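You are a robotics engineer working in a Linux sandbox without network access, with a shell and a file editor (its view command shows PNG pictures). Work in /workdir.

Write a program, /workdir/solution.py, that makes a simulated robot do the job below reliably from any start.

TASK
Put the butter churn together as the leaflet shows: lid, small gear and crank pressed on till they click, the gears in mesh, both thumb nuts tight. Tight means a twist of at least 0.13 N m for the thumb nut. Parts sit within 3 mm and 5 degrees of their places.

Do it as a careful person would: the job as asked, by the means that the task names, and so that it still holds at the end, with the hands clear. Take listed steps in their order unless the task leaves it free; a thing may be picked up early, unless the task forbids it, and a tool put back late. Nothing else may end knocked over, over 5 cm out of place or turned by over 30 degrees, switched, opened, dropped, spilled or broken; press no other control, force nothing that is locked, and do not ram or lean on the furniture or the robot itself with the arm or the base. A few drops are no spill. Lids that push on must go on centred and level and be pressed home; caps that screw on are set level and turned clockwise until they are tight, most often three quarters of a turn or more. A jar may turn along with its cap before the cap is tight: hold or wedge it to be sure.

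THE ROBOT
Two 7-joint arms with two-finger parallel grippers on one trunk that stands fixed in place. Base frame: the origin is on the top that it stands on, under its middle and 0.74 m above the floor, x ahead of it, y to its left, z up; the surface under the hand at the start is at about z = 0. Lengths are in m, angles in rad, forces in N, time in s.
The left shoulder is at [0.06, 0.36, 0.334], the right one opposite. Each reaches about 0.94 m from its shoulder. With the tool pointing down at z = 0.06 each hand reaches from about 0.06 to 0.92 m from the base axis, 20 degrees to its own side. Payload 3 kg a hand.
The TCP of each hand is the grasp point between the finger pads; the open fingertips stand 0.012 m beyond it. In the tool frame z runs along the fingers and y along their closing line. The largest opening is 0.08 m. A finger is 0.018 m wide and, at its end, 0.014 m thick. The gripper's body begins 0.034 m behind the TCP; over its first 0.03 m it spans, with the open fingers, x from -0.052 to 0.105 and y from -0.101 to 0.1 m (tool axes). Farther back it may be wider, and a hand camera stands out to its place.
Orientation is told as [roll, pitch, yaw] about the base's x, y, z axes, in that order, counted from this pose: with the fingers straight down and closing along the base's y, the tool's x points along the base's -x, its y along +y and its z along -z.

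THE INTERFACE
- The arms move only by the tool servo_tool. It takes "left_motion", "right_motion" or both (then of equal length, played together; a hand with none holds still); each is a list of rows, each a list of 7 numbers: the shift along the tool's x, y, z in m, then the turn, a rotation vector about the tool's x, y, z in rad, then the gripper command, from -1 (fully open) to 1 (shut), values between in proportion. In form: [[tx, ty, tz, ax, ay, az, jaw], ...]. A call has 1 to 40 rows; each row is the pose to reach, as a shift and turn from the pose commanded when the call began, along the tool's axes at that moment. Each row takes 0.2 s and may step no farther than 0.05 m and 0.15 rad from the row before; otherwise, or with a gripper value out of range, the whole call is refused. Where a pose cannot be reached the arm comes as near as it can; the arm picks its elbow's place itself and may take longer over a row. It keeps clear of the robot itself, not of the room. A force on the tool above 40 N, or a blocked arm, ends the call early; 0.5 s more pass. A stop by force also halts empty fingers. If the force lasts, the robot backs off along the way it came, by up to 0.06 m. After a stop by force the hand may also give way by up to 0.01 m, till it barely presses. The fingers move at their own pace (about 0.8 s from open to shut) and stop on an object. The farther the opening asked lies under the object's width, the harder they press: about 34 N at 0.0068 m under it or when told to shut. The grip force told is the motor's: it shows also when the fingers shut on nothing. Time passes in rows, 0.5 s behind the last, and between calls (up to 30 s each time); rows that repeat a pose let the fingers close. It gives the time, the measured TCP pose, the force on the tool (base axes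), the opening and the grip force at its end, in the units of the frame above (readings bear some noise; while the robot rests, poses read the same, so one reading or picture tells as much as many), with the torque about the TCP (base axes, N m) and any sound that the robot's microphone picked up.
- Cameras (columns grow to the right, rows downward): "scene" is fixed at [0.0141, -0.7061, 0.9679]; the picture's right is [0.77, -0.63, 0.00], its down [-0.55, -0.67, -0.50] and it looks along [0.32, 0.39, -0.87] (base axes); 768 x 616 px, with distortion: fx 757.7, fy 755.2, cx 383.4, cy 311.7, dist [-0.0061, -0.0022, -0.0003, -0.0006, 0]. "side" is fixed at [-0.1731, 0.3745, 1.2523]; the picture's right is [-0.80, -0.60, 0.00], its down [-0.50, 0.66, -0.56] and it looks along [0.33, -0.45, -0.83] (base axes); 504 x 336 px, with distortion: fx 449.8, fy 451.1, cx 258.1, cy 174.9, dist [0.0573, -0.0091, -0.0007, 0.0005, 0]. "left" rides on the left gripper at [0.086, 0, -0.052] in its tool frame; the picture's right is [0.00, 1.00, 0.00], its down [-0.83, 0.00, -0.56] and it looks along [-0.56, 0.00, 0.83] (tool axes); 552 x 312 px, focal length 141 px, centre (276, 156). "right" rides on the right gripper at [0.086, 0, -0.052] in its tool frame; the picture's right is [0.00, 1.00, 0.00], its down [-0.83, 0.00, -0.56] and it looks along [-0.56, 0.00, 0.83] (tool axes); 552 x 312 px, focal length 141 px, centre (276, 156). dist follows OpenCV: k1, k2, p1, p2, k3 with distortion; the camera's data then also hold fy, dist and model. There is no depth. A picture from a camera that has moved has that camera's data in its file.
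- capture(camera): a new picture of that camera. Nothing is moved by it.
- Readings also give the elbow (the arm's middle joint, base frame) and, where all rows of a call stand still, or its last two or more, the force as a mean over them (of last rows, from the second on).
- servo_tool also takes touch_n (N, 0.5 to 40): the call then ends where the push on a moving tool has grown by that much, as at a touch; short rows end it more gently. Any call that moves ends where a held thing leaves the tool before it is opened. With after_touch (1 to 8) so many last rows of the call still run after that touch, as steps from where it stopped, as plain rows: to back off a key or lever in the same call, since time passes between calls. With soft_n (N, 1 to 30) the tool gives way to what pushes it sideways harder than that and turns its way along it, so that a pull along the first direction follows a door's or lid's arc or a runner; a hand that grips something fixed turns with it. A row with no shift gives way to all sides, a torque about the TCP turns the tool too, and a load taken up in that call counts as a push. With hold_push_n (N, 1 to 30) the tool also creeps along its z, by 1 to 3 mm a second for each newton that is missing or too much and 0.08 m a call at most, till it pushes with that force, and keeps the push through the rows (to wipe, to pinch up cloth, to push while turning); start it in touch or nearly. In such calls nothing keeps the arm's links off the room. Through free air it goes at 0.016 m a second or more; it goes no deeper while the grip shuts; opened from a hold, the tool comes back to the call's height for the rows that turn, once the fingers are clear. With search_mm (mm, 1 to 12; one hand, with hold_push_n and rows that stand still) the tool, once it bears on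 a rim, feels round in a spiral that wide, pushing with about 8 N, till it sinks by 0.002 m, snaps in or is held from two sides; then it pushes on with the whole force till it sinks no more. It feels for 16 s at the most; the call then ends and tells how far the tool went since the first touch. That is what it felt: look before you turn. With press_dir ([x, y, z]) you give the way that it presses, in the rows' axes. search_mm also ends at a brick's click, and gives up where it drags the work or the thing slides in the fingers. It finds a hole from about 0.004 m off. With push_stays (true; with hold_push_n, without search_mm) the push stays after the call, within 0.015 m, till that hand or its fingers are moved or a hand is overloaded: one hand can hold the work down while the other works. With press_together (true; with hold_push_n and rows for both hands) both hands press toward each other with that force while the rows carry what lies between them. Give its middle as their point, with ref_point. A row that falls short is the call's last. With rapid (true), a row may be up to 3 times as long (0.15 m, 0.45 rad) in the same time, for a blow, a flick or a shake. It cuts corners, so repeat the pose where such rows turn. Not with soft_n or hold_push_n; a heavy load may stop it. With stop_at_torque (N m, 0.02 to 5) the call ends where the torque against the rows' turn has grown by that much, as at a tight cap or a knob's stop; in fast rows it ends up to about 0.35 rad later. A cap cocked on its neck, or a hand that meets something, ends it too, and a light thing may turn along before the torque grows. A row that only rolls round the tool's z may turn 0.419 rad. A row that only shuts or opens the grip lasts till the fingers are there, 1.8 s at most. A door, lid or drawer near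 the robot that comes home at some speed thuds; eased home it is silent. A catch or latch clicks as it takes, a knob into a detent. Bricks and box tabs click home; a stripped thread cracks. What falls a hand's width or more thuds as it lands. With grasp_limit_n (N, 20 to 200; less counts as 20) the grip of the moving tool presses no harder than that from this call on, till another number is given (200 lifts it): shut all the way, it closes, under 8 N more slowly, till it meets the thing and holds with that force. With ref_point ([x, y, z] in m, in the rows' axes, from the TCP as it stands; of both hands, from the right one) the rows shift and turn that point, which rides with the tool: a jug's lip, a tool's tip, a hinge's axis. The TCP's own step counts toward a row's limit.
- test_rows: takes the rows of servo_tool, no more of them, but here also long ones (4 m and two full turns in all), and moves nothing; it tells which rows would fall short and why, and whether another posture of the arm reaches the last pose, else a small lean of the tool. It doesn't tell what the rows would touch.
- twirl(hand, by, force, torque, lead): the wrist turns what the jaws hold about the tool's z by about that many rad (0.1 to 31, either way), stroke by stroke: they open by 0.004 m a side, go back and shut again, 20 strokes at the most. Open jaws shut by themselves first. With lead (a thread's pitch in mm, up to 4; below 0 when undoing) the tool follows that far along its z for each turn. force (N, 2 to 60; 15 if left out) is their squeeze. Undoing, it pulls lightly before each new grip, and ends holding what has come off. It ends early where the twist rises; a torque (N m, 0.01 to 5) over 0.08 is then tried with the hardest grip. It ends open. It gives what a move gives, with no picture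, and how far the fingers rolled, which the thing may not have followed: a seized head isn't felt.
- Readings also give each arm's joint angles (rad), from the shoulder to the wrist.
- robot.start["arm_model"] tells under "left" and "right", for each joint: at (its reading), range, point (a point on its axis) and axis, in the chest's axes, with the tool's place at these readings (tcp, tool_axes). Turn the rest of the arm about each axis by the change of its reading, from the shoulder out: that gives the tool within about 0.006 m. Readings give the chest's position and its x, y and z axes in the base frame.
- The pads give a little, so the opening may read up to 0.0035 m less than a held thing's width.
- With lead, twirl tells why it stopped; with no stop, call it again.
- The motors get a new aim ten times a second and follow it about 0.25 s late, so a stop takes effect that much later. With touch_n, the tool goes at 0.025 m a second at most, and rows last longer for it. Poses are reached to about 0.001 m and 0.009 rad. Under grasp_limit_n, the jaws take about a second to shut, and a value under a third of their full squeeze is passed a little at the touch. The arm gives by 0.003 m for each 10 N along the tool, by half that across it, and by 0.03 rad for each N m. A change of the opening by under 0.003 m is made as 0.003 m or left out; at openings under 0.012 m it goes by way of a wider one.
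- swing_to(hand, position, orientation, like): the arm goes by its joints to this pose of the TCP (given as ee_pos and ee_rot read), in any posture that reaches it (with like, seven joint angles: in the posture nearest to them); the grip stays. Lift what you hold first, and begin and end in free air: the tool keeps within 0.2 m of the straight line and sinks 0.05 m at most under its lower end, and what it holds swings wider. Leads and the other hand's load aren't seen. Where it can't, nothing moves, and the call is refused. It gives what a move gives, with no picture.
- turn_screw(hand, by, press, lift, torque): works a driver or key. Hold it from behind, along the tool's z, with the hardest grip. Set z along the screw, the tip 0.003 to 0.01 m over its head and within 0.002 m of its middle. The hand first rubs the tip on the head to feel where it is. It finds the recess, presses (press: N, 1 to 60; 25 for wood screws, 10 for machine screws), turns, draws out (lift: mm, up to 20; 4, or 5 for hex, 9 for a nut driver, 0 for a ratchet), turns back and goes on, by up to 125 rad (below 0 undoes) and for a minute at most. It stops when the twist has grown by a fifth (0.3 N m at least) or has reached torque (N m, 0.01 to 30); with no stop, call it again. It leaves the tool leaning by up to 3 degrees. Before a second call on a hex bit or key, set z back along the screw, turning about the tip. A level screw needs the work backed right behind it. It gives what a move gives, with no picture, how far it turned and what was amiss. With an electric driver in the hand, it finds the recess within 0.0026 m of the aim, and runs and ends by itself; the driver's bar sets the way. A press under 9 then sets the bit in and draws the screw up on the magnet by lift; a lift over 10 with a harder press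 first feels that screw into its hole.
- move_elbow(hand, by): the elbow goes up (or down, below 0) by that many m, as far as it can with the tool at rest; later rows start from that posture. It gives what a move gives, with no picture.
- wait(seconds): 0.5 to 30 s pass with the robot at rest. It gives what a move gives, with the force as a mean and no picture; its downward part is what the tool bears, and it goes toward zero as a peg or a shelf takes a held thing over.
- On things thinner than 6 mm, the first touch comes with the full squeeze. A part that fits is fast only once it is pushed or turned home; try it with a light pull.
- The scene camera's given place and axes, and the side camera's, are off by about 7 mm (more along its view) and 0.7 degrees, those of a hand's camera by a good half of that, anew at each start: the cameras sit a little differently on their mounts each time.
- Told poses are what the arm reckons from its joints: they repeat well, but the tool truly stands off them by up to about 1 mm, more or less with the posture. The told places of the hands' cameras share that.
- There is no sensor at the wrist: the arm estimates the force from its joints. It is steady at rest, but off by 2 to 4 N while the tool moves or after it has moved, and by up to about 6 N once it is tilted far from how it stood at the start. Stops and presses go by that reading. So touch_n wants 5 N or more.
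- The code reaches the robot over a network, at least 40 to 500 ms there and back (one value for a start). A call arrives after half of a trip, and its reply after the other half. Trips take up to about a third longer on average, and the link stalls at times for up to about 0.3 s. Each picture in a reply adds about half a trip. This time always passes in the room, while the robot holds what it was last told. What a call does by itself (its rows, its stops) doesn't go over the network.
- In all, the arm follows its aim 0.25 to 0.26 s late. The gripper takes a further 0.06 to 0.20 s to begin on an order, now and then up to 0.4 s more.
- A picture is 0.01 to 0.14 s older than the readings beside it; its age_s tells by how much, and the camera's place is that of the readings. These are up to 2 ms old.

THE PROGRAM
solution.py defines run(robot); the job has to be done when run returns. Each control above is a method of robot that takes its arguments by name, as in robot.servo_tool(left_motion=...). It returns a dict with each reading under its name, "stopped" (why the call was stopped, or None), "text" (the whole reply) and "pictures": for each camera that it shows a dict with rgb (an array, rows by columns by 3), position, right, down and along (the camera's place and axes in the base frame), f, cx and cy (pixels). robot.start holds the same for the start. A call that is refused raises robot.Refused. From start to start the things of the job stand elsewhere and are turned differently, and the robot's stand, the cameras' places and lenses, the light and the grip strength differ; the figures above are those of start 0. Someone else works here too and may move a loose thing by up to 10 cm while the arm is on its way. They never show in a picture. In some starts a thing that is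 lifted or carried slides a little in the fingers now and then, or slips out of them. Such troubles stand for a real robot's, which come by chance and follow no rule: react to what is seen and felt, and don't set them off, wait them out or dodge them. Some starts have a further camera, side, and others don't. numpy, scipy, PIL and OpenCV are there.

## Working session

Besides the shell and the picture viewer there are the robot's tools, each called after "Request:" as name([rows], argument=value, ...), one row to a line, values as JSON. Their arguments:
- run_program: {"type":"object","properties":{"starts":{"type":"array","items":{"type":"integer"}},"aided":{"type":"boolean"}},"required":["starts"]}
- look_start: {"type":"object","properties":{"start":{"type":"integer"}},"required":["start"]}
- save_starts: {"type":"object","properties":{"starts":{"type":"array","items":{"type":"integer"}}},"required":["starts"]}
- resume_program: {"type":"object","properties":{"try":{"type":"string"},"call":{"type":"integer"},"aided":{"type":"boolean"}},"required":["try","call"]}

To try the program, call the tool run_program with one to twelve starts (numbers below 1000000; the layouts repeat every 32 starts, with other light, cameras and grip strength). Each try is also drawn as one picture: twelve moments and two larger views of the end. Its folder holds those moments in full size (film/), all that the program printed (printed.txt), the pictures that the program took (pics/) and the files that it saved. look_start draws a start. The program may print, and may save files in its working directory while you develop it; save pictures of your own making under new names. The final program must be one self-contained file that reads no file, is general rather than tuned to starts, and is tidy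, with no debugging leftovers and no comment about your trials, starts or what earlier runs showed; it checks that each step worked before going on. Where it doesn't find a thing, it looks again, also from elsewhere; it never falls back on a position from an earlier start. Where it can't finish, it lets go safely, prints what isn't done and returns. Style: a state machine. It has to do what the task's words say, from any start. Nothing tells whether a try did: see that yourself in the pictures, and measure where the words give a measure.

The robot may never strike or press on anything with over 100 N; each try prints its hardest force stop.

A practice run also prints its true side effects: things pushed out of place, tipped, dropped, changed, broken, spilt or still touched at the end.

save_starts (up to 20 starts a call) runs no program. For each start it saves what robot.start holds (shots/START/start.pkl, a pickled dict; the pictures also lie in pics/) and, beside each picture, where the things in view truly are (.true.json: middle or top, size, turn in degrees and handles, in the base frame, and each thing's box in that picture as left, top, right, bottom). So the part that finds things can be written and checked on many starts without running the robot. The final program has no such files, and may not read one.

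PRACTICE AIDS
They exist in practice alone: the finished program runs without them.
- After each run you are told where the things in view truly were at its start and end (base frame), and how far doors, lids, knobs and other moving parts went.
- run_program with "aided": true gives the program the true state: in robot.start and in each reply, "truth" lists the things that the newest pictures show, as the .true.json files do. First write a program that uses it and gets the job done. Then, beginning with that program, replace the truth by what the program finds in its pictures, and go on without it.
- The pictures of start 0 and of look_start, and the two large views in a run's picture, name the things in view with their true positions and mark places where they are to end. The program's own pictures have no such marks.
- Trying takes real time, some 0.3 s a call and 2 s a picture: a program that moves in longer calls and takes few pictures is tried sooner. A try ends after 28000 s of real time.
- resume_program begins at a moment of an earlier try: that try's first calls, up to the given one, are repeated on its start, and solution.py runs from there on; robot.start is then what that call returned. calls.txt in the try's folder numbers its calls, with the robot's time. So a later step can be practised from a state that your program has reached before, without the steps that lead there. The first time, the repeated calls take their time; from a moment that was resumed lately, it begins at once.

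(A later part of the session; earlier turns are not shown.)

```bash
cd /workdir && cat src/a_head.py src/b_shapes.py
```

```text
"""Puts the butter churn together with two arms, from what their cameras show.

Lengths are in metres, angles in radians, poses are 4 x 4 matrices in the base frame.
The tables of shapes are written in millimetres.
"""
from copy import copy
from dataclasses import dataclass, replace
from enum import Enum, auto
from functools import cache, cached_property
from itertools import product
from operator import itemgetter

import cv2
import numpy as np
from scipy.spatial.distance import cdist
from scipy.spatial.transform import Rotation

MM = 1e-3
DEG = np.pi / 180
first = itemgetter(0)


class Trouble(Exception):
    """A step did not work out; the state machine decides what to do about it."""


class Blocked(Trouble):
    """There is no clear way to where an arm was to go; it has not set out."""


# ---------------------------------------------------------------- poses

def shift(x=0.0, y=0.0, z=0.0):
    pose = np.eye(4)
    pose[:3, 3] = x, y, z
    return pose


def turn(x=0.0, y=0.0, z=0.0):
    pose = np.eye(4)
    pose[:3, :3] = cv2.Rodrigues(np.array([x, y, z], float))[0]
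    return pose


def inverse(pose):
    return np.linalg.inv(pose)


def apply(pose, points):
    return np.asarray(points) @ pose[:3, :3].T + pose[:3, 3]


def rotvec(pose):
    return Rotation.from_matrix(pose[..., :3, :3]).as_rotvec()


def heading(pose):
    return np.arctan2(pose[1, 0], pose[0, 0])


def wrap(angle):
    return (angle + np.pi) % (2 * np.pi) - np.pi


def length(vectors):
    return np.sqrt(np.einsum("...i,...i", vectors, vectors))


def unit(vectors):
    return vectors / np.maximum(length(vectors), 1e-12)[..., None]


def grid(*axes):
    return np.stack(np.meshgrid(*axes, indexing="ij"), -1).reshape(-1, len(axes))


def beads(start, end, radius, count):
    """A row of spheres (x, y, z, radius)."""
    return np.c_[np.linspace(start, end, count), np.full(count, radius)]


DOWN = turn(y=np.pi)
ROUND = np.arange(0, 360, 15) * DEG
OUTWARDS = np.c_[np.cos(ROUND), np.sin(ROUND), 0 * ROUND]


def pointing(x, y, z, yaw, lean=0.0):
    """The tool's pose, fingers down; a lean above zero raises the hand's camera."""
    return shift(x, y, z) @ turn(z=yaw) @ turn(y=lean) @ DOWN


# ---------------------------------------------------------------- shapes

def _outside(*excess):
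    """Signed distance from how far a point exceeds each of a solid's bounds."""
    excess = np.stack(excess)
    return np.sqrt((np.maximum(excess, 0) ** 2).sum(0)) + np.minimum(excess.max(0), 0)


def _slab(origin, rays, low, high):
    """Where rays enter and leave the space between two bounds."""
    rays = np.where(np.abs(rays) < 1e-9, 1e-9, rays)
    first, second = (low - origin) / rays, (high - origin) / rays
    return np.minimum(first, second), np.maximum(first, second)


def _line(start, end, step):
    """Points along an edge, each with the edge's direction."""
    start, end = np.asarray(start), np.asarray(end)
    count = int(length(end - start) / step) + 1
    shares = (np.arange(count)[:, None] + 0.5) / count
    return np.c_[start + shares * (end - start), np.tile(unit(end - start), (count, 1))]


class Round:
    """An upright cylinder. Its edges that show are named by b(ottom), s(ides) and t(op)."""

    def __init__(self, radius, bottom, top, colour=None, edges="bst", x=0.0, y=0.0):
        self.radius, self.colour, self.edges = radius * MM, colour, edges
        self.low, self.high = np.array([(x - radius, y - radius, bottom), (x + radius, y + radius, top)]) * MM

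    @property
    def middle(self):
        return (self.low + self.high)[:2] / 2

    def corners(self):
        return np.vstack([(*self.middle, z) + self.radius * OUTWARDS for z in (self.low[2], self.high[2])])

    def distance(self, p):
        return _outside(length(p[..., :2] - self.middle) - self.radius,
                        np.maximum(self.low[2] - p[..., 2], p[..., 2] - self.high[2]))

    def hit(self, origin, rays):
        start = origin[:2] - self.middle
        speed = (rays[:, :2] ** 2).sum(1) + 1e-12
        nearest = -(rays[:, :2] @ start) / speed
        half = nearest ** 2 - (start @ start - self.radius ** 2) / speed
        enter, leave = _slab(origin[2], rays[:, 2], self.low[2], self.high[2])
        enter = np.maximum(enter, nearest - np.sqrt(np.abs(half)))
        leave = np.minimum(leave, nearest + np.sqrt(np.abs(half)))
        return np.where((half > 0) & (enter < leave) & (enter > 0), enter, np.inf)

    def outline(self, eye, step):
        angles = np.linspace(0, 2 * np.pi, int(2 * np.pi * self.radius / step) + 4, endpoint=False)
        cos, sin = np.cos(angles), np.sin(angles)
        ring = self.middle + self.radius * np.c_[cos, sin]
        rows = [np.c_[ring, 0 * cos + z, -sin, cos, 0 * cos]
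                for z, name in ((self.low[2], "b"), (self.high[2], "t")) if name in self.edges]
        x, y = eye[:2] - self.middle
        if "s" in self.edges and np.hypot(x, y) > self.radius:
            for angle in np.arctan2(y, x) + np.array([-1, 1]) * np.arccos(self.radius / np.hypot(x, y)):
                foot = self.middle + self.radius * np.array([np.cos(angle), np.sin(angle)])
                rows.append(_line([*foot, self.low[2]], [*foot, self.high[2]], step))
        return rows


class Block:
    """A box along its part's axes. Its edges that show are named as a cylinder's."""

    def __init__(self, xs, ys, zs, colour=None, edges="bst"):
        self.low, self.high = np.array([xs, ys, zs]).T * MM
        self.colour, self.edges = colour, edges

    def corners(self):
        return grid(*np.c_[self.low, self.high])

    def distance(self, p):
        return _outside(*np.moveaxis(np.maximum(self.low - p, p - self.high), -1, 0))

    def hit(self, origin, rays):
        enter, leave = _slab(origin, rays, self.low, self.high)
        enter = enter.max(1)
        return np.where((enter < leave.min(1)) & (enter > 0), enter, np.inf)

    def outline(self, eye, step):
        (x0, y0, z0), (x1, y1, z1) = self.low, self.high
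        corners = [(x0, y0), (x1, y0), (x1, y1), (x0, y1)]
        return [_line(start, end, step) for a, b in zip(corners, corners[1:] + corners[:1])
                for name, start, end in (("b", (*a, z0), (*b, z0)), ("s", (*a, z0), (*a, z1)),
                                         ("t", (*a, z1), (*b, z1))) if name in self.edges]


class Balls:
    """A set of spheres (x, y, z, radius)."""

    colour = None

    def __init__(self, spheres):
        self.centres, self.radii = spheres[:, :3], spheres[:, 3]
        self.low = (self.centres - self.radii[:, None]).min(0)
        self.high = (self.centres + self.radii[:, None]).max(0)

    def distance(self, p):
        return (cdist(p, self.centres) - self.radii).min(1)

    def hit(self, origin, rays):
        offsets = self.centres - origin
        nearest = rays @ offsets.T
        half = nearest ** 2 - (offsets ** 2).sum(1) + self.radii ** 2
        enter = nearest - np.sqrt(np.abs(half))
        return np.where((half > 0) & (enter > 0), enter, np.inf).min(1)


class Shape:
    """Solids that move together."""

    def __init__(self, *solids):
        self.solids = solids
        self.bounds = Block(*np.c_[np.min([s.low for s in solids], 0), np.max([s.high for s in solids], 0)] / MM)

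    def distance(self, pose, points, limit=np.inf):
        """How far the points are from it; beyond the limit, a lower bound will do."""
        local = apply(inverse(pose), points)
        distances = self.bounds.distance(local)
        near = distances < limit
        if near.any():
            distances[near] = np.min([solid.distance(local[near]) for solid in self.solids], 0)
        return distances

    def hit(self, pose, origin, rays, opaque=False):
        """How far rays of unit length go before they meet it, or else its opaque solids."""
        origin, rays = apply(inverse(pose), origin), rays @ pose[:3, :3]
        enter, leave = _slab(origin, rays, self.bounds.low, self.bounds.high)
        near = enter.max(1) <= leave.min(1)
        depths = np.full(len(rays), np.inf)
        for solid in self.solids:
            if not (opaque and solid.colour == "glass"):
                depths[near] = np.minimum(depths[near], solid.hit(origin, rays[near]))
        return depths

    def spheres(self):
        """Spheres that cover it roughly."""
        size = self.bounds.high - self.bounds.low
        counts = np.ceil(size / max(0.02, size.max() / 5))
        centres = self.bounds.low + (grid(*map(np.arange, counts)) + 0.5) * size / counts
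        radius = 0.6 * (size / counts).max()
        centres = centres[self.distance(np.eye(4), centres) < radius]
        return np.c_[centres, np.full(len(centres), radius)]


# ---------------------------------------------------------------- the parts and their places

@dataclass
class Grip:
    """Where the middle of the pads goes, and the closing line; without one, any way round the part's axis."""
    point: tuple
    width: float
    across: tuple = None
    fits: bool = True


class Kind(Shape):
    """A part: its solids, its grips, of which the last serves when it is not upright, and its tilts at rest in degrees."""

    def __init__(self, name, solids, grips=(), tilts=(0,), symmetry=0, twist=0):
        super().__init__(*solids)
        self.name, self.grips, self.symmetry = name, grips, symmetry
        self.corners = np.vstack([solid.corners() for solid in solids])
        self.middle = (self.bounds.low + self.bounds.high) / 2
        self.rests = [self.lowering(rest) @ rest for rest in (turn(x=tilt * DEG) @ turn(z=twist * DEG) for tilt in tilts)]

    def lowering(self, pose):
        """The shift that brings it from that pose down to the table."""
        return shift(z=-apply(pose, self.corners)[:, 2].min())

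    @cached_property
    def samples(self):
        """Points spread through its solids, by colour; the larger a solid looks, the more it has. A lid hides glass."""
        spread = (np.arange(1, 200)[:, None] * (0.8192, 0.671, 0.5497) + 0.5) % 1
        found = {}
        for solid in self.solids:
            size = np.sort(solid.high - solid.low)
            points = solid.low + spread * (solid.high - solid.low)
            points = points[solid.distance(points) < -min(size[0] / 5, 2 * MM)][:int(min(np.sqrt(size[1] * size[2]), 0.15) / MM / 2)]
            if solid.colour:
                found[solid.colour] = np.vstack([found.get(solid.colour, points[:0]), points])
        return {colour: points for colour, points in found.items() if colour != "glass" or "pale" not in found}


def _post(radius, bottom, top, colour, edges="bst", ys=0.0):
    return [Round(radius, bottom, top, colour, edges, x, ys) for x in (-42, 42)]


LEAFLET = Kind("leaflet", [Block((-210, 210), (-3, 3), (0, 328), "pale"), Block((-210, 210), (0, 70), (60, 290))],
               tilts=[-36], symmetry=1)
LEAFLET_HEIGHT = 0.265
JAR = Kind("jar", [Round(58, 0, 125, "glass"), Round(54, 8, 125, "glass", "t")])
PADDLE = Kind("paddle", [Block((-51.5, 51.5), (-3, 3), (0, 62), "wood"), Block((-3, 3), (-51.5, 51.5), (0, 62), "wood"),
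                         Round(4, 62, 147.5, "steel", "st")],
              [Grip((0, 0, 133), 8)], (0, 90, 112), symmetry=4, twist=45)
LID = Kind("lid", [Round(60.8, 8, 12.5, "pale", "t"), Round(54, 0, 8, edges=""), Round(11.2, 12.5, 20, "brass", "b"),
                   Round(11.9, 20, 24.9, "brass", "st"), Round(4.4, 20, 25, edges="t"), Round(7.9, 13, 24.6, "brass", y=36),
                   Round(3, 25, 43, "steel", "st", y=36), *_post(2.9, 13, 67.5, "steel", "st")],
           [Grip((0, 0, 21.7), 23)], symmetry=1)
SMALL_GEAR = Kind("small gear", [Round(13, 0, 8, "brass", "b"), Round(7.7, 8, 16.2, "brass", "st"), Round(4, 8, 16.1, edges="t")],
                  [Grip((0, 0, 16), 15), Grip((0, 0, 4), 26, fits=False)], (0, 90, 124, 180))
LARGE_GEAR = Kind("large gear", [Round(24.5, 0, 8, "red"), Round(9, 8, 20, "red", "s"), Round(9, 20, 45.6, "steel"),
                                 Round(7.1, 45.6, 47.4, edges="t"), Round(4.9, 47.4, 56.3, "steel", "st")],
                  [Grip((0, 0, 39), 18)], (0, 112.5))
SLEEVE = Kind("sleeve", [Round(7.7, 0, 31.9, "black"), Round(3.7, 0, 31.9, edges="bt")], [Grip((0, 0, 29), 15.8)], (0, 90))
BRIDGE = Kind("bridge", [Block((-54, 54), (-11, 11), (0, 9), "green"), Block((-16, 16), (11, 52), (0, 9), "green"),
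                         Round(12.3, 0, 9, edges="t", y=36), Round(9.4, 0, 9, edges="t", y=36), *_post(6.1, 0, 9.1, None, "t"),
                         *_post(3.1, 0, 9.1, None, "t")],
              [Grip((0, 20.5, 8.7), 63, (0, 1, 0)), Grip((0, 26, 8.7), 32, (1, 0, 0))], symmetry=1)
NUT = Kind("thumb nut", [Round(12.1, 3.7, 13, "brass"), Round(7, 0, 3.7, "brass", "bs"), Round(3, 0, 13, edges="bt")],
           [Grip((0, 0, 10.2), 24.5)], (0, 90, 180))
CRANK = Kind("crank", [Round(11.2, 20, 34, "wood", "s", 57.5), Round(6.5, 4, 39, "wood", "", 57.5),
                       Round(9.9, 0, 15.7, "steel"), Block((0, 64), (-7, 7), (0, 4), "steel")],
             [Grip((0, 0, 10.7), 19, (0, 1, 0)), Grip((57.5, 0, 28), 21.6, (1, 0, 0), fits=False)],
             (81, -81, 0), symmetry=1)


@dataclass
class Step:
    """A step of the leaflet: the part's foot in the churn's frame, and its height where the part first meets the churn."""
    kind: Kind
    seat: tuple
    entry: float
    clicks: bool = False
    thread: float = 0.0

    def pose(self):
        return shift(*np.array(self.seat) * MM)


STEPS = [Step(PADDLE, (0, 0, 8), 125), Step(LID, (0, 0, 117), 156, True), Step(SMALL_GEAR, (0, 0, 143), 156, True),
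         Step(LARGE_GEAR, (0, 36, 142), 161), Step(SLEEVE, (42, 0, 130), 185), Step(SLEEVE, (-42, 0, 130), 185),
         Step(BRIDGE, (0, 0, 162), 199), Step(NUT, (42, 0, 171), 185, thread=6), Step(NUT, (-42, 0, 171), 185, thread=6),
         Step(CRANK, (0, 36, 190), 199, True)]


def moved(solid, offset):
    twin = copy(solid)
    twin.low, twin.high = solid.low + offset, solid.high + offset
    return twin


@cache
def churn_after(count):
    """The jar with that many parts on. Of the paddle, which may stand turned any way, it has the shaft alone."""
    solids = [moved(solid, step.pose()[:3, 3]) for step in STEPS[:count]
              for solid in (step.kind.solids[-1:] if step.kind is PADDLE else step.kind.solids)]
    return Kind("churn", [*solids[1:], *JAR.solids, *solids[:1]], symmetry=int(count > 1))


@dataclass(eq=False)
class Thing:
    """A shape at a place, the room that the arms leave round it, and how often the eyes have revised how it rests."""
    kind: Shape
    pose: np.ndarray
    margin: float = 0.006
    revisions: int = 0

    @property
    def upright(self):
        return self.pose[2, 2] > 0.99

    @property
    def centre(self):
        return apply(self.pose, self.kind.middle)

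    def turned(self, angle, about=None):
        """Its pose after a turn on the table, about its centre or another point."""
        pivot = shift(*(self.centre if about is None else about))
        return pivot @ turn(z=angle) @ inverse(pivot) @ self.pose

    def way_from(self, pose):
        """How far it has come from that pose, with any turn that shows."""
        axes = [0, 2] if self.kind.symmetry == 1 else [2]
        return length(self.centre - apply(pose, self.kind.middle)) + 0.03 * length((self.pose - pose)[:3, axes].T).max()

    def rim(self):
        """The points of its footprint that lie farthest out, all the way round."""
        footprint = apply(self.pose, self.kind.corners) * (1, 1, 0)
        return footprint[(footprint @ OUTWARDS.T).argmax(0)]
```

```bash
cd /workdir && cat src/c_kin.py src/d_arm.py src/e_room.py
```

```text
# ---------------------------------------------------------------- the robot's body

def hand_spheres(opening):
    """Spheres that fill the gripper, in the tool's frame; the fingers come first."""
    half = opening / MM / 2
    fingers = [beads((-3, side * (half + y), z), (3, side * (half + y), z), radius, 2)
               for side in (-1, 1) for y, z, radius in ((7, 5, 7), (8, -5, 7), (14, -16, 9), (16, -27, 9))]
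    body = [beads((x, -91, -44), (x, 91, -44), 10, 14) for x in (-9, 9)]
    body += [beads((0, -80, -62), (0, 80, -62), 23, 8), beads((0, -77, -82), (0, 77, -82), 27, 7),
             beads((-38, 0, -57), (-38, 0, -80), 19, 2), beads((92, 0, -65), (92, 0, -65), 21, 1),
             beads((40, 0, -98), (68, 0, -80), 12, 2), beads((0, -58, -125), (0, 58, -125), 29, 2),
             beads((0, 0, -135), (0, 0, -250), 47, 4)]
    return np.vstack(fingers + body) * MM


FINGER_SPHERES = 16
PAD_MIDDLE = 4.8 * MM
MAST = Shape(Round(52, 0, 35), Block((-35, 35), (-35, 35), (0, 82)), Balls(MM * np.vstack([
    beads((4, 0, 90), (-150, 0, 620), 19, 30), beads((-130, 0, 670), (-110, 0, 820), 80, 3)])))
PEDESTAL = Shape(Round(82, 0, 90), Round(62, 90, 400), Block((-155, 0), (-97, 97), (0, 60)), Round(70, 0, 120, x=-45))


class Chain:
    """Forward and inverse kinematics of one arm, for many postures at once. The two arms are mirror images."""

    SHOULDER_SPHERES = 5
    NEAR_SPHERES = 15

    def __init__(self, model, chest):
        self.rest = np.array(model["at"])
        self.axes = unit(np.array(model["axis"]))
        self.points = np.array(model["point"]) + chest
        self.low, self.high = np.array(model["range"]).T
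        self.tcp = shift(*(np.array(model["tcp"]) + chest))
        self.tcp[:3, :3] = Rotation.from_matrix(np.array(model["tool_axes"]).T).as_matrix()
        self.foot = shift(*self.points[0, :2])
        self.sense = np.sign(self.axes[0, 2])
        shoulder, upper, elbow, wrist, flange = self.points[[1, 2, 3, 4, 6]]
        forearm = self.axes[4] * ((wrist - elbow) @ self.axes[4])
        knuckle = (flange + wrist - self.axes[6] * ((flange - wrist) @ self.axes[6])) / 2
        inwards = self.axes[[1, 3, 5]] * self.sense
        hip = shoulder - 0.035 * inwards[0] - (0, 0, 0.08)
        bulge = 0.75 * shoulder + 0.25 * upper + 0.035 * inwards[0]
        rows = [(0, beads(hip, hip, 0.06, 1)), (1, beads(bulge, bulge, 0.06, 1)),
                (1, beads(shoulder - 0.07 * inwards[0], shoulder + 0.07 * inwards[0], 0.062, 3)),
                (1, beads(0.7 * shoulder + 0.3 * upper, 0.2 * shoulder + 0.8 * upper, 0.062, 4)),
                (2, beads(elbow - 0.06 * inwards[1], elbow + 0.06 * inwards[1], 0.06, 3)),
                (3, beads(wrist - 0.8 * forearm, wrist - 0.55 * forearm, 0.062, 3)),
                (4, beads(wrist - 0.45 * forearm + 0.05 * inwards[2], wrist - 0.14 * forearm + 0.085 * inwards[2], 0.047, 3)),
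                (4, beads(wrist + 0.09 * inwards[2], wrist + 0.005 * inwards[2], 0.056, 3)),
                (5, beads(knuckle, knuckle, 0.05, 1))]
        self.link_of = np.concatenate([[link] * len(spheres) for link, spheres in rows])
        self.link_spheres = np.vstack([spheres for _, spheres in rows])

    def links(self, postures):
        """How each link has moved from its place in the model: postures x 7 x 4 x 4."""
        angles = np.atleast_2d(postures) - self.rest
        steps = np.tile(np.eye(4), angles.shape + (1, 1))
        turns = Rotation.from_rotvec((angles[..., None] * self.axes).reshape(-1, 3)).as_matrix()
        steps[..., :3, :3] = turns.reshape(-1, 7, 3, 3)
        steps[..., :3, 3] = self.points - np.einsum("nkij,kj->nki", steps[..., :3, :3], self.points)
        for k in range(1, 7):
            steps[:, k] = steps[:, k - 1] @ steps[:, k]
        return steps

    def tool(self, postures):
        return self.links(postures)[:, 6] @ self.tcp

    def spheres(self, postures, carried):
        """Centres and radii of the links' spheres, then of those carried in the tool's frame."""
        rest = np.vstack([self.link_spheres[:, :3], apply(self.tcp, carried[:, :3])])
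        moves = self.links(postures)[:, np.r_[self.link_of, [6] * len(carried)]]
        centres = np.einsum("nkij,kj->nki", moves[..., :3, :3], rest) + moves[..., :3, 3]
        return centres, np.r_[self.link_spheres[:, 3], carried[:, 3]]

    def guess(self, targets, swivel):
        """Elbow-up postures that point the arm at the targets."""
        flange = targets[:, :3, 3] - 0.2 * targets[:, :3, 2] - self.foot[:3, 3]
        bearing = np.arctan2(flange[:, 1], flange[:, 0])
        far = np.clip((np.hypot(flange[:, 0], flange[:, 1]) - 0.3) / 0.45, 0, 1)
        roll = wrap(np.arctan2(-targets[:, 0, 1], targets[:, 1, 1]) - bearing)
        zero = np.zeros(len(targets))
        return np.stack([self.sense * bearing - swivel, far - 0.2, zero + swivel, 2.8 - 1.7 * far, zero,
                         0.6 + 0.4 * far, -self.sense * roll], axis=1)

    def solve(self, targets, postures):
        """Postures near the given ones, with the same third joint, that reach the targets; and which do."""
        postures = np.array(np.broadcast_to(postures, (len(targets), 7)))
        free = [0, 1, 3, 4, 5, 6]
        for _ in range(14):
            links = self.links(postures)
            tool = links[:, 6] @ self.tcp
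            error = np.c_[targets[:, :3, 3] - tool[:, :3, 3],
                          0.25 * rotvec(targets[:, :3, :3] @ tool[:, :3, :3].transpose(0, 2, 1))]
            if np.abs(error).max() < 1e-4:
                break
            axes = np.einsum("nkij,kj->nki", links[..., :3, :3], self.axes)
            points = np.einsum("nkij,kj->nki", links[..., :3, :3], self.points) + links[..., :3, 3]
            jacobian = np.concatenate([np.cross(axes, tool[:, None, :3, 3] - points), 0.25 * axes], 2)[:, free]
            step = np.linalg.solve(jacobian @ jacobian.transpose(0, 2, 1) + 3e-4 * np.eye(6),
                                   jacobian @ error[..., None])[..., 0]
            postures[:, free] += step / np.maximum(1, np.abs(step).max(1, keepdims=True) / 0.6)
            postures[:, :6] = np.clip(postures[:, :6], self.low[:6], self.high[:6])
        middle = (self.low[6] + self.high[6]) / 2
        postures[:, 6] = middle + wrap(postures[:, 6] - middle)
        return postures, length(error) < 1e-3

    def all_round(self, distances, heights, rolls):
        """Easy postures all round the shoulder, with the fingers down."""
        x, y = self.foot[:2, 3]
        poses = np.array([pointing(x + r * np.cos(a), y + r * np.sin(a), z, a + roll)
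                          for a, r, z, roll in grid(ROUND, distances, heights, rolls)])
        postures, good = self.solve(poses, self.guess(poses, 0.0))
        return postures[good & (self.slack(postures) > 0.2)]

    def slack(self, postures):
        """How far the joint nearest to its end is from it."""
        return np.minimum(postures - self.low, self.high - postures).min(-1)


# ---------------------------------------------------------------- moving one arm

class Arm:
    """One arm's readings and its plain motions. An opening of zero tells the fingers to shut."""

    GIVE = 0.3 * MM

    def __init__(self, robot, name):
        self.robot, self.name = robot, name
        self.chain = Chain(robot.start["arm_model"][name], np.array(robot.start["chest position"]))
        self.opening = 0.08
        self.load = self.hold = self.grip = None
        self.mount = np.eye(4)
        self.sounds, self.trail = "", []
        self.note(robot.start)
        self.parked = self.posture

    def note(self, reply):
        self.pose = shift(*reply[f"{self.name}_ee_pos"])
        self.pose[:3, :3] = Rotation.from_euler("xyz", reply[f"{self.name}_ee_rot"]).as_matrix() @ DOWN[:3, :3]
        self.posture = np.array(reply[f"{self.name}_joint angles"])
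        self.gap = reply[f"{self.name}_finger_gap"]
        self.push = reply[f"{self.name}_wrist_force"][2]
        self.twist = reply[f"{self.name}_moment"][2]
        self.sounds += " ".join(line for line in reply["text"].splitlines() if "heard" in line)

    def carried(self):
        """Spheres that fill the hand and its load, in the tool's frame."""
        if self.load is None:
            return hand_spheres(self.gap)
        spheres = self.load.kind.spheres()
        return np.vstack([hand_spheres(self.gap), np.c_[apply(self.hold, spheres[:, :3]), spheres[:, 3]]])

    def body(self, posture, opening):
        centres, radii = self.chain.spheres(posture, hand_spheres(opening))
        return Thing(Shape(Balls(np.c_[centres[0], radii])), np.eye(4), 0.024)

    def holds(self):
        return self.load is not None and abs(self.gap - self.grip.width * MM) < 3 * MM

    def check(self, reply, may_stop=False):
        """Takes the readings, and tells whether the call ended early."""
        self.note(reply)
        if self.load is not None and not self.holds():
            raise Trouble(f"the {self.load.kind.name} is no longer held as it was taken")
        if reply["stopped"] and not may_stop:
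            raise Trouble(reply["stopped"])
        return bool(reply["stopped"])

    def play(self, rows, **options):
        """Rows of a shift, a turn and, if it is to change, the opening."""
        motion = []
        for row in rows:
            self.opening = row[6] if len(row) > 6 else self.opening
            motion.append([float(value) for value in (*row[:6], np.clip(1 - self.opening / 0.04, -1, 1))])
        return self.check(self.robot.servo_tool(**{f"{self.name}_motion": motion}, **options), bool(options))

    def rows_to(self, target, pace=0.045):
        step = inverse(self.pose) @ target
        row = np.r_[step[:3, 3], rotvec(step)]
        count = min(int(max(length(row[:3]) / pace, length(row[3:]) / 0.14)) + 1, 39)
        return [row * (k + 1) / count for k in range(count)]

    def miss(self, target):
        step = inverse(self.pose) @ target
        return max(length(step[:3, 3]), 0.06 * length(rotvec(step)))

    def move(self, target):
        self.play(self.rows_to(target))
        if self.miss(target) > 0.015:
            raise Trouble(f"the {self.name} arm fell short")

    def settle(self, target):
        """Moves till the hand stands still at the very pose."""
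        for _ in range(3):
            rows = self.rows_to(target, 0.03)
            self.play(rows + rows[-1:])
            if self.miss(target) < 0.9 * MM:
                return
        if self.miss(target) > 2 * MM:
            raise Trouble(f"the {self.name} arm fell short")

    def probe(self, target, force, pace):
        """Moves gently, and tells whether it touched something on the way."""
        return self.play(self.rows_to(target, pace), touch_n=force)

    def roll(self, angle):
        self.play([(0, 0, 0, 0, 0, each) for each in np.linspace(0, angle, int(abs(angle) / 0.41) + 2)[1:]])

    def relax(self):
        """Takes back the push that a pressing call leaves."""
        if self.push > 4:
            self.play([np.r_[-self.GIVE * self.push * -self.pose[2, :3], 0, 0, 0]])

    def open(self, opening):
        self.load = None
        self.play([(0, 0, 0, 0, 0, 0, opening)])

    def shut(self):
        self.play([(0, 0, 0, 0, 0, 0, 0.0)])

    def swing(self, posture):
        """Goes by the joints, in stretches short enough to keep to the straight way between postures."""
        count = int(np.abs(posture - self.posture)[:6].max() / 1.2) + 1
        for goal in np.linspace(self.posture, posture, count + 1)[1:]:
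            pose = self.chain.tool(goal)[0]
            angles = Rotation.from_matrix((pose @ DOWN)[:3, :3]).as_euler("xyz")
            try:
                self.check(self.robot.swing_to(hand=self.name, position=pose[:3, 3].tolist(),
                                               orientation=angles.tolist(), like=goal.tolist()))
            except self.robot.Refused:
                self.follow(self.chain.tool(np.linspace(self.posture, goal, 4)[1:]))

    def follow(self, poses):
        for pose in poses:
            self.move(pose)
# ---------------------------------------------------------------- the room, and ways through it

@dataclass
class Lane:
    """A clear way straight down to a pose of the tool, from the posture at its top."""
    arm: Arm
    pose: np.ndarray
    top: np.ndarray
    posture: np.ndarray
    cost: float
    index: int
    sweep: float = 0.0


class Room:
    """What stands where. Till that is known, the arms keep above a floor as high as the tallest thing."""

    LEVERS = np.array([0.7, 0.7, 0.4, 0.5, 0.25, 0.3, 0.13])
    TRAVEL_MARGIN = 0.012

    def __init__(self, arms):
        self.arms = arms
        self.fixtures = [Thing(MAST, np.eye(4))] + [Thing(PEDESTAL, arm.chain.foot, 0.027) for arm in arms]
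        self.table = self.churn = None
        self.things = []
        self.floor = LEAFLET_HEIGHT
        self.leeway = 0.0
        self.barred = []

    def other(self, arm):
        return self.arms[1 - self.arms.index(arm)]

    def walls(self):
        """Planes behind the table and beside it, each as its normal and its distance."""
        depth, width = self.table.kind.bounds.high[:2]
        ahead, left, middle = self.table.pose[:3, [0, 1, 3]].T
        return [(normal, normal @ middle + gap) for normal, gap in ((ahead, depth + 0.02), (left, width + 0.15), (-left, width + 0.15))]

    def clearance(self, arm, postures, opening=None, alone=False):
        """How much room each posture leaves beyond all margins.

        With an opening, that is for the empty hand and the other arm parked; without, for both arms as they are now.
        An arm that is alone need not mind the other.
        """
        other = self.other(arm)
        body = other.body(other.parked, 0.08) if opening else other.body(other.posture, other.gap)
        centres, radii = arm.chain.spheres(postures, hand_spheres(opening) if opening else arm.carried())
        links = len(arm.chain.link_spheres)
        room = centres[..., 2] - self.floor - 0.008
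        room[:, links:links + FINGER_SPHERES] += 0.008
        room[:, :Chain.NEAR_SPHERES] = np.inf
        for normal, offset in self.walls():
            room = np.minimum(room, offset - centres @ normal)
        for thing in self.things + self.fixtures + [body] * (not alone):
            part = np.s_[:, Chain.NEAR_SPHERES if thing.pose is arm.chain.foot else 0:]
            distances = thing.kind.distance(thing.pose, centres[part], radii[part[1]] + thing.margin + 0.03)
            room[part] = np.minimum(room[part], distances - thing.margin)
        room[:, :Chain.SHOULDER_SPHERES] += self.TRAVEL_MARGIN
        return (room - radii + self.leeway * (radii > 0.015)).min(1)

    def lanes(self, arm, poses, opening, need, height, swivel=0.0):
        """The lanes to those poses that are clear for the needed rise; they go up to the height if they can."""
        poses = np.array(poses)
        postures = arm.chain.guess(poses, swivel)
        tops, room, slack = poses.copy(), np.full(len(poses), 0.015), np.full(len(poses), 0.5)
        usable, rising = np.ones(len(poses), bool), np.arange(len(poses))
        most = max(need, height - poses[0, 2, 3])
        for rise in np.unique(np.r_[np.arange(0, need, 0.022), np.arange(need, most - 0.02, 0.04), need, most]):
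            if not len(rising):
                break
            targets = shift(z=rise) @ poses[rising]
            found, good = arm.chain.solve(targets, postures[rising])
            good &= arm.chain.slack(found) > 0.07
            left = np.full(len(rising), -1.0)
            if good.any():
                left[good] = self.clearance(arm, found[good], opening)
            good &= left > 0
            usable[rising[~good]] &= rise > need
            rising = rising[good]
            postures[rising], tops[rising] = found[good], targets[good]
            room[rising] = np.minimum(room[rising], left[good] + (0.004 if rise == 0 else 0))
            slack[rising] = np.minimum(slack[rising], arm.chain.slack(found[good]))
        costs = (0.15 * np.abs(postures - arm.posture).max(1) - 100 * room - 2 * slack + abs(swivel)
                 + 8 * np.maximum(height - tops[:, 2, 3], 0))
        usable &= self.setbacks(arm, postures) < 2
        return [Lane(arm, poses[k], tops[k], postures[k], costs[k], k) for k in np.flatnonzero(usable)]

    def setbacks(self, arm, postures):
        """How often things have gone wrong in such postures; it counts double if the hand was rolled alike, too."""
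        alike = [np.abs(postures - lane.posture) < 0.2 for lane in self.barred if lane.arm is arm]
        return sum(joints[:, :6].all(1) * (1 + joints[:, 6]) for joints in alike)

    def clear_between(self, arm, start, goal):
        """Whether a swing keeps its distance; near an end, as much distance as that end has will do."""
        span = np.abs(goal - start) @ self.LEVERS
        shares = np.linspace(0, 1, int(span / 0.035) + 3)
        room = self.clearance(arm, start + shares[:, None] * (goal - start))
        wanted = np.minimum(room[0] + 0.05 * span * shares, room[-1] + 0.05 * span * (1 - shares)) - 0.003
        return np.all(room > np.minimum(wanted, self.TRAVEL_MARGIN))

    def waypoints(self, arm, start, goal):
        """Free postures that a swing may go by, high up all round the shoulder or near its ends; least detour first."""
        postures = arm.chain.all_round((0.33, 0.48, 0.62), (0.34, 0.48), [0.0])
        found = [np.c_[postures[:, :6], np.full(len(postures), roll)] for roll in (start[6], goal[6])]
        scatter = np.random.default_rng(0).normal(size=(300, 7)) * np.linspace(0.1, 0.6, 300)[:, None]
        found = np.vstack(found + [start + scatter, goal + scatter])
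        found = found[(arm.chain.slack(found) > 0.05) & (arm.chain.tool(found)[:, 2, 2] < -0.5)]
        found = found[self.clearance(arm, found) > self.TRAVEL_MARGIN]
        detours = [(np.abs(found - end) @ self.LEVERS) ** 2 for end in (start, goal)]
        return found[np.argsort(sum(detours))]

    def route(self, arm, goal):
        """The postures of a clear way to the goal. Trees of ways grow from both ends, first along the way the arm came."""
        if self.clear_between(arm, arm.posture, goal):
            return [goal]
        trees = [[arm.posture]], [[goal]]
        waypoints = self.waypoints(arm, arm.posture, goal)
        for node in [*arm.trail[:-9:-1], *waypoints[:400], *waypoints[::-3]]:
            ways = []
            for tree in trees:
                nearest = sorted(tree[1:], key=lambda way: np.abs(way[-1] - node) @ self.LEVERS)[:1]
                ways += [way + [node] for way in tree[:1] + nearest if self.clear_between(arm, way[-1], node)][:1]
                tree += ways[-1:] if ways and ways[-1][0] is tree[0][0] else []
            if len(ways) == 2:
                return self.shorten(arm, ways[0] + ways[1][-2::-1])
        raise Blocked(f"no clear way for the {arm.name} arm")

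    def shorten(self, arm, way):
        """What is needed of a way, without its first posture."""
        far = next(k for k in range(len(way) - 1, 0, -1) if k == 1 or self.clear_between(arm, way[0], way[k]))
        return [way[far]] + (self.shorten(arm, way[far:]) if far < len(way) - 1 else [])

    def park(self, arm, busy):
        """Chooses a high posture for the arm that keeps away from the middle, and from the other arm at a busy place."""
        column = np.vstack([beads((0, 0, -0.07), (0, 0, -0.07), 0.1, 1), hand_spheres(0.08)[-4:]])
        other = self.other(arm).chain
        poses = np.array([pointing(*busy[:2], z, 0.0) for z in (0.1, 0.2, 0.3)])
        working, good = other.solve(poses, other.guess(poses, 0.0))
        postures = arm.chain.all_round((0.3, 0.42, 0.54), (0.45, 0.62), ROUND[[0, 6]])
        postures = postures[self.table.kind.distance(self.table.pose, arm.chain.tool(postures)[:, :3, 3] * (1, 1, 0)) < 0.4]
        centres, radii = arm.chain.spheres(postures, column)
        crowding = sum(np.exp(-length(centres - (x, 0.0, 0.5)) / 0.15).sum(1) for x in (0.0, 0.35)) + 0.1 * np.abs(postures[:, 0])
        for posture in working[good]:
            others, sizes = other.spheres(posture, column)
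            gaps = length(centres[:, :, None] - others) - radii[:, None] - sizes
            crowding += np.exp(-gaps / 0.03).sum((1, 2))
        x, y = (self.table.pose - arm.chain.foot)[:2, 3]
        for posture in postures[crowding.argsort()]:
            way = np.linspace(np.r_[arm.chain.sense * np.arctan2(y, x), posture[1:]], posture, 30)
            if (self.clearance(arm, posture, 0.08)[0] > self.TRAVEL_MARGIN
                    and self.clearance(arm, way, 0.08, alone=True).min() > self.TRAVEL_MARGIN):
                arm.parked = posture
                return

    def swing(self, arm, goal):
        if np.abs(goal - arm.posture).max() > 0.3 or arm.miss(arm.chain.tool(goal)[0]) > 0.01:
            for posture in self.route(arm, goal):
                arm.trail.append(arm.posture)
                arm.swing(posture)

    def travel(self, arm, goal):
        """Parks the other arm and takes this one to a posture."""
        other = self.other(arm)
        try:
            self.swing(other, other.parked)
        except Blocked:
            self.swing(arm, arm.parked)
            self.swing(other, other.parked)
        self.swing(arm, goal)
```

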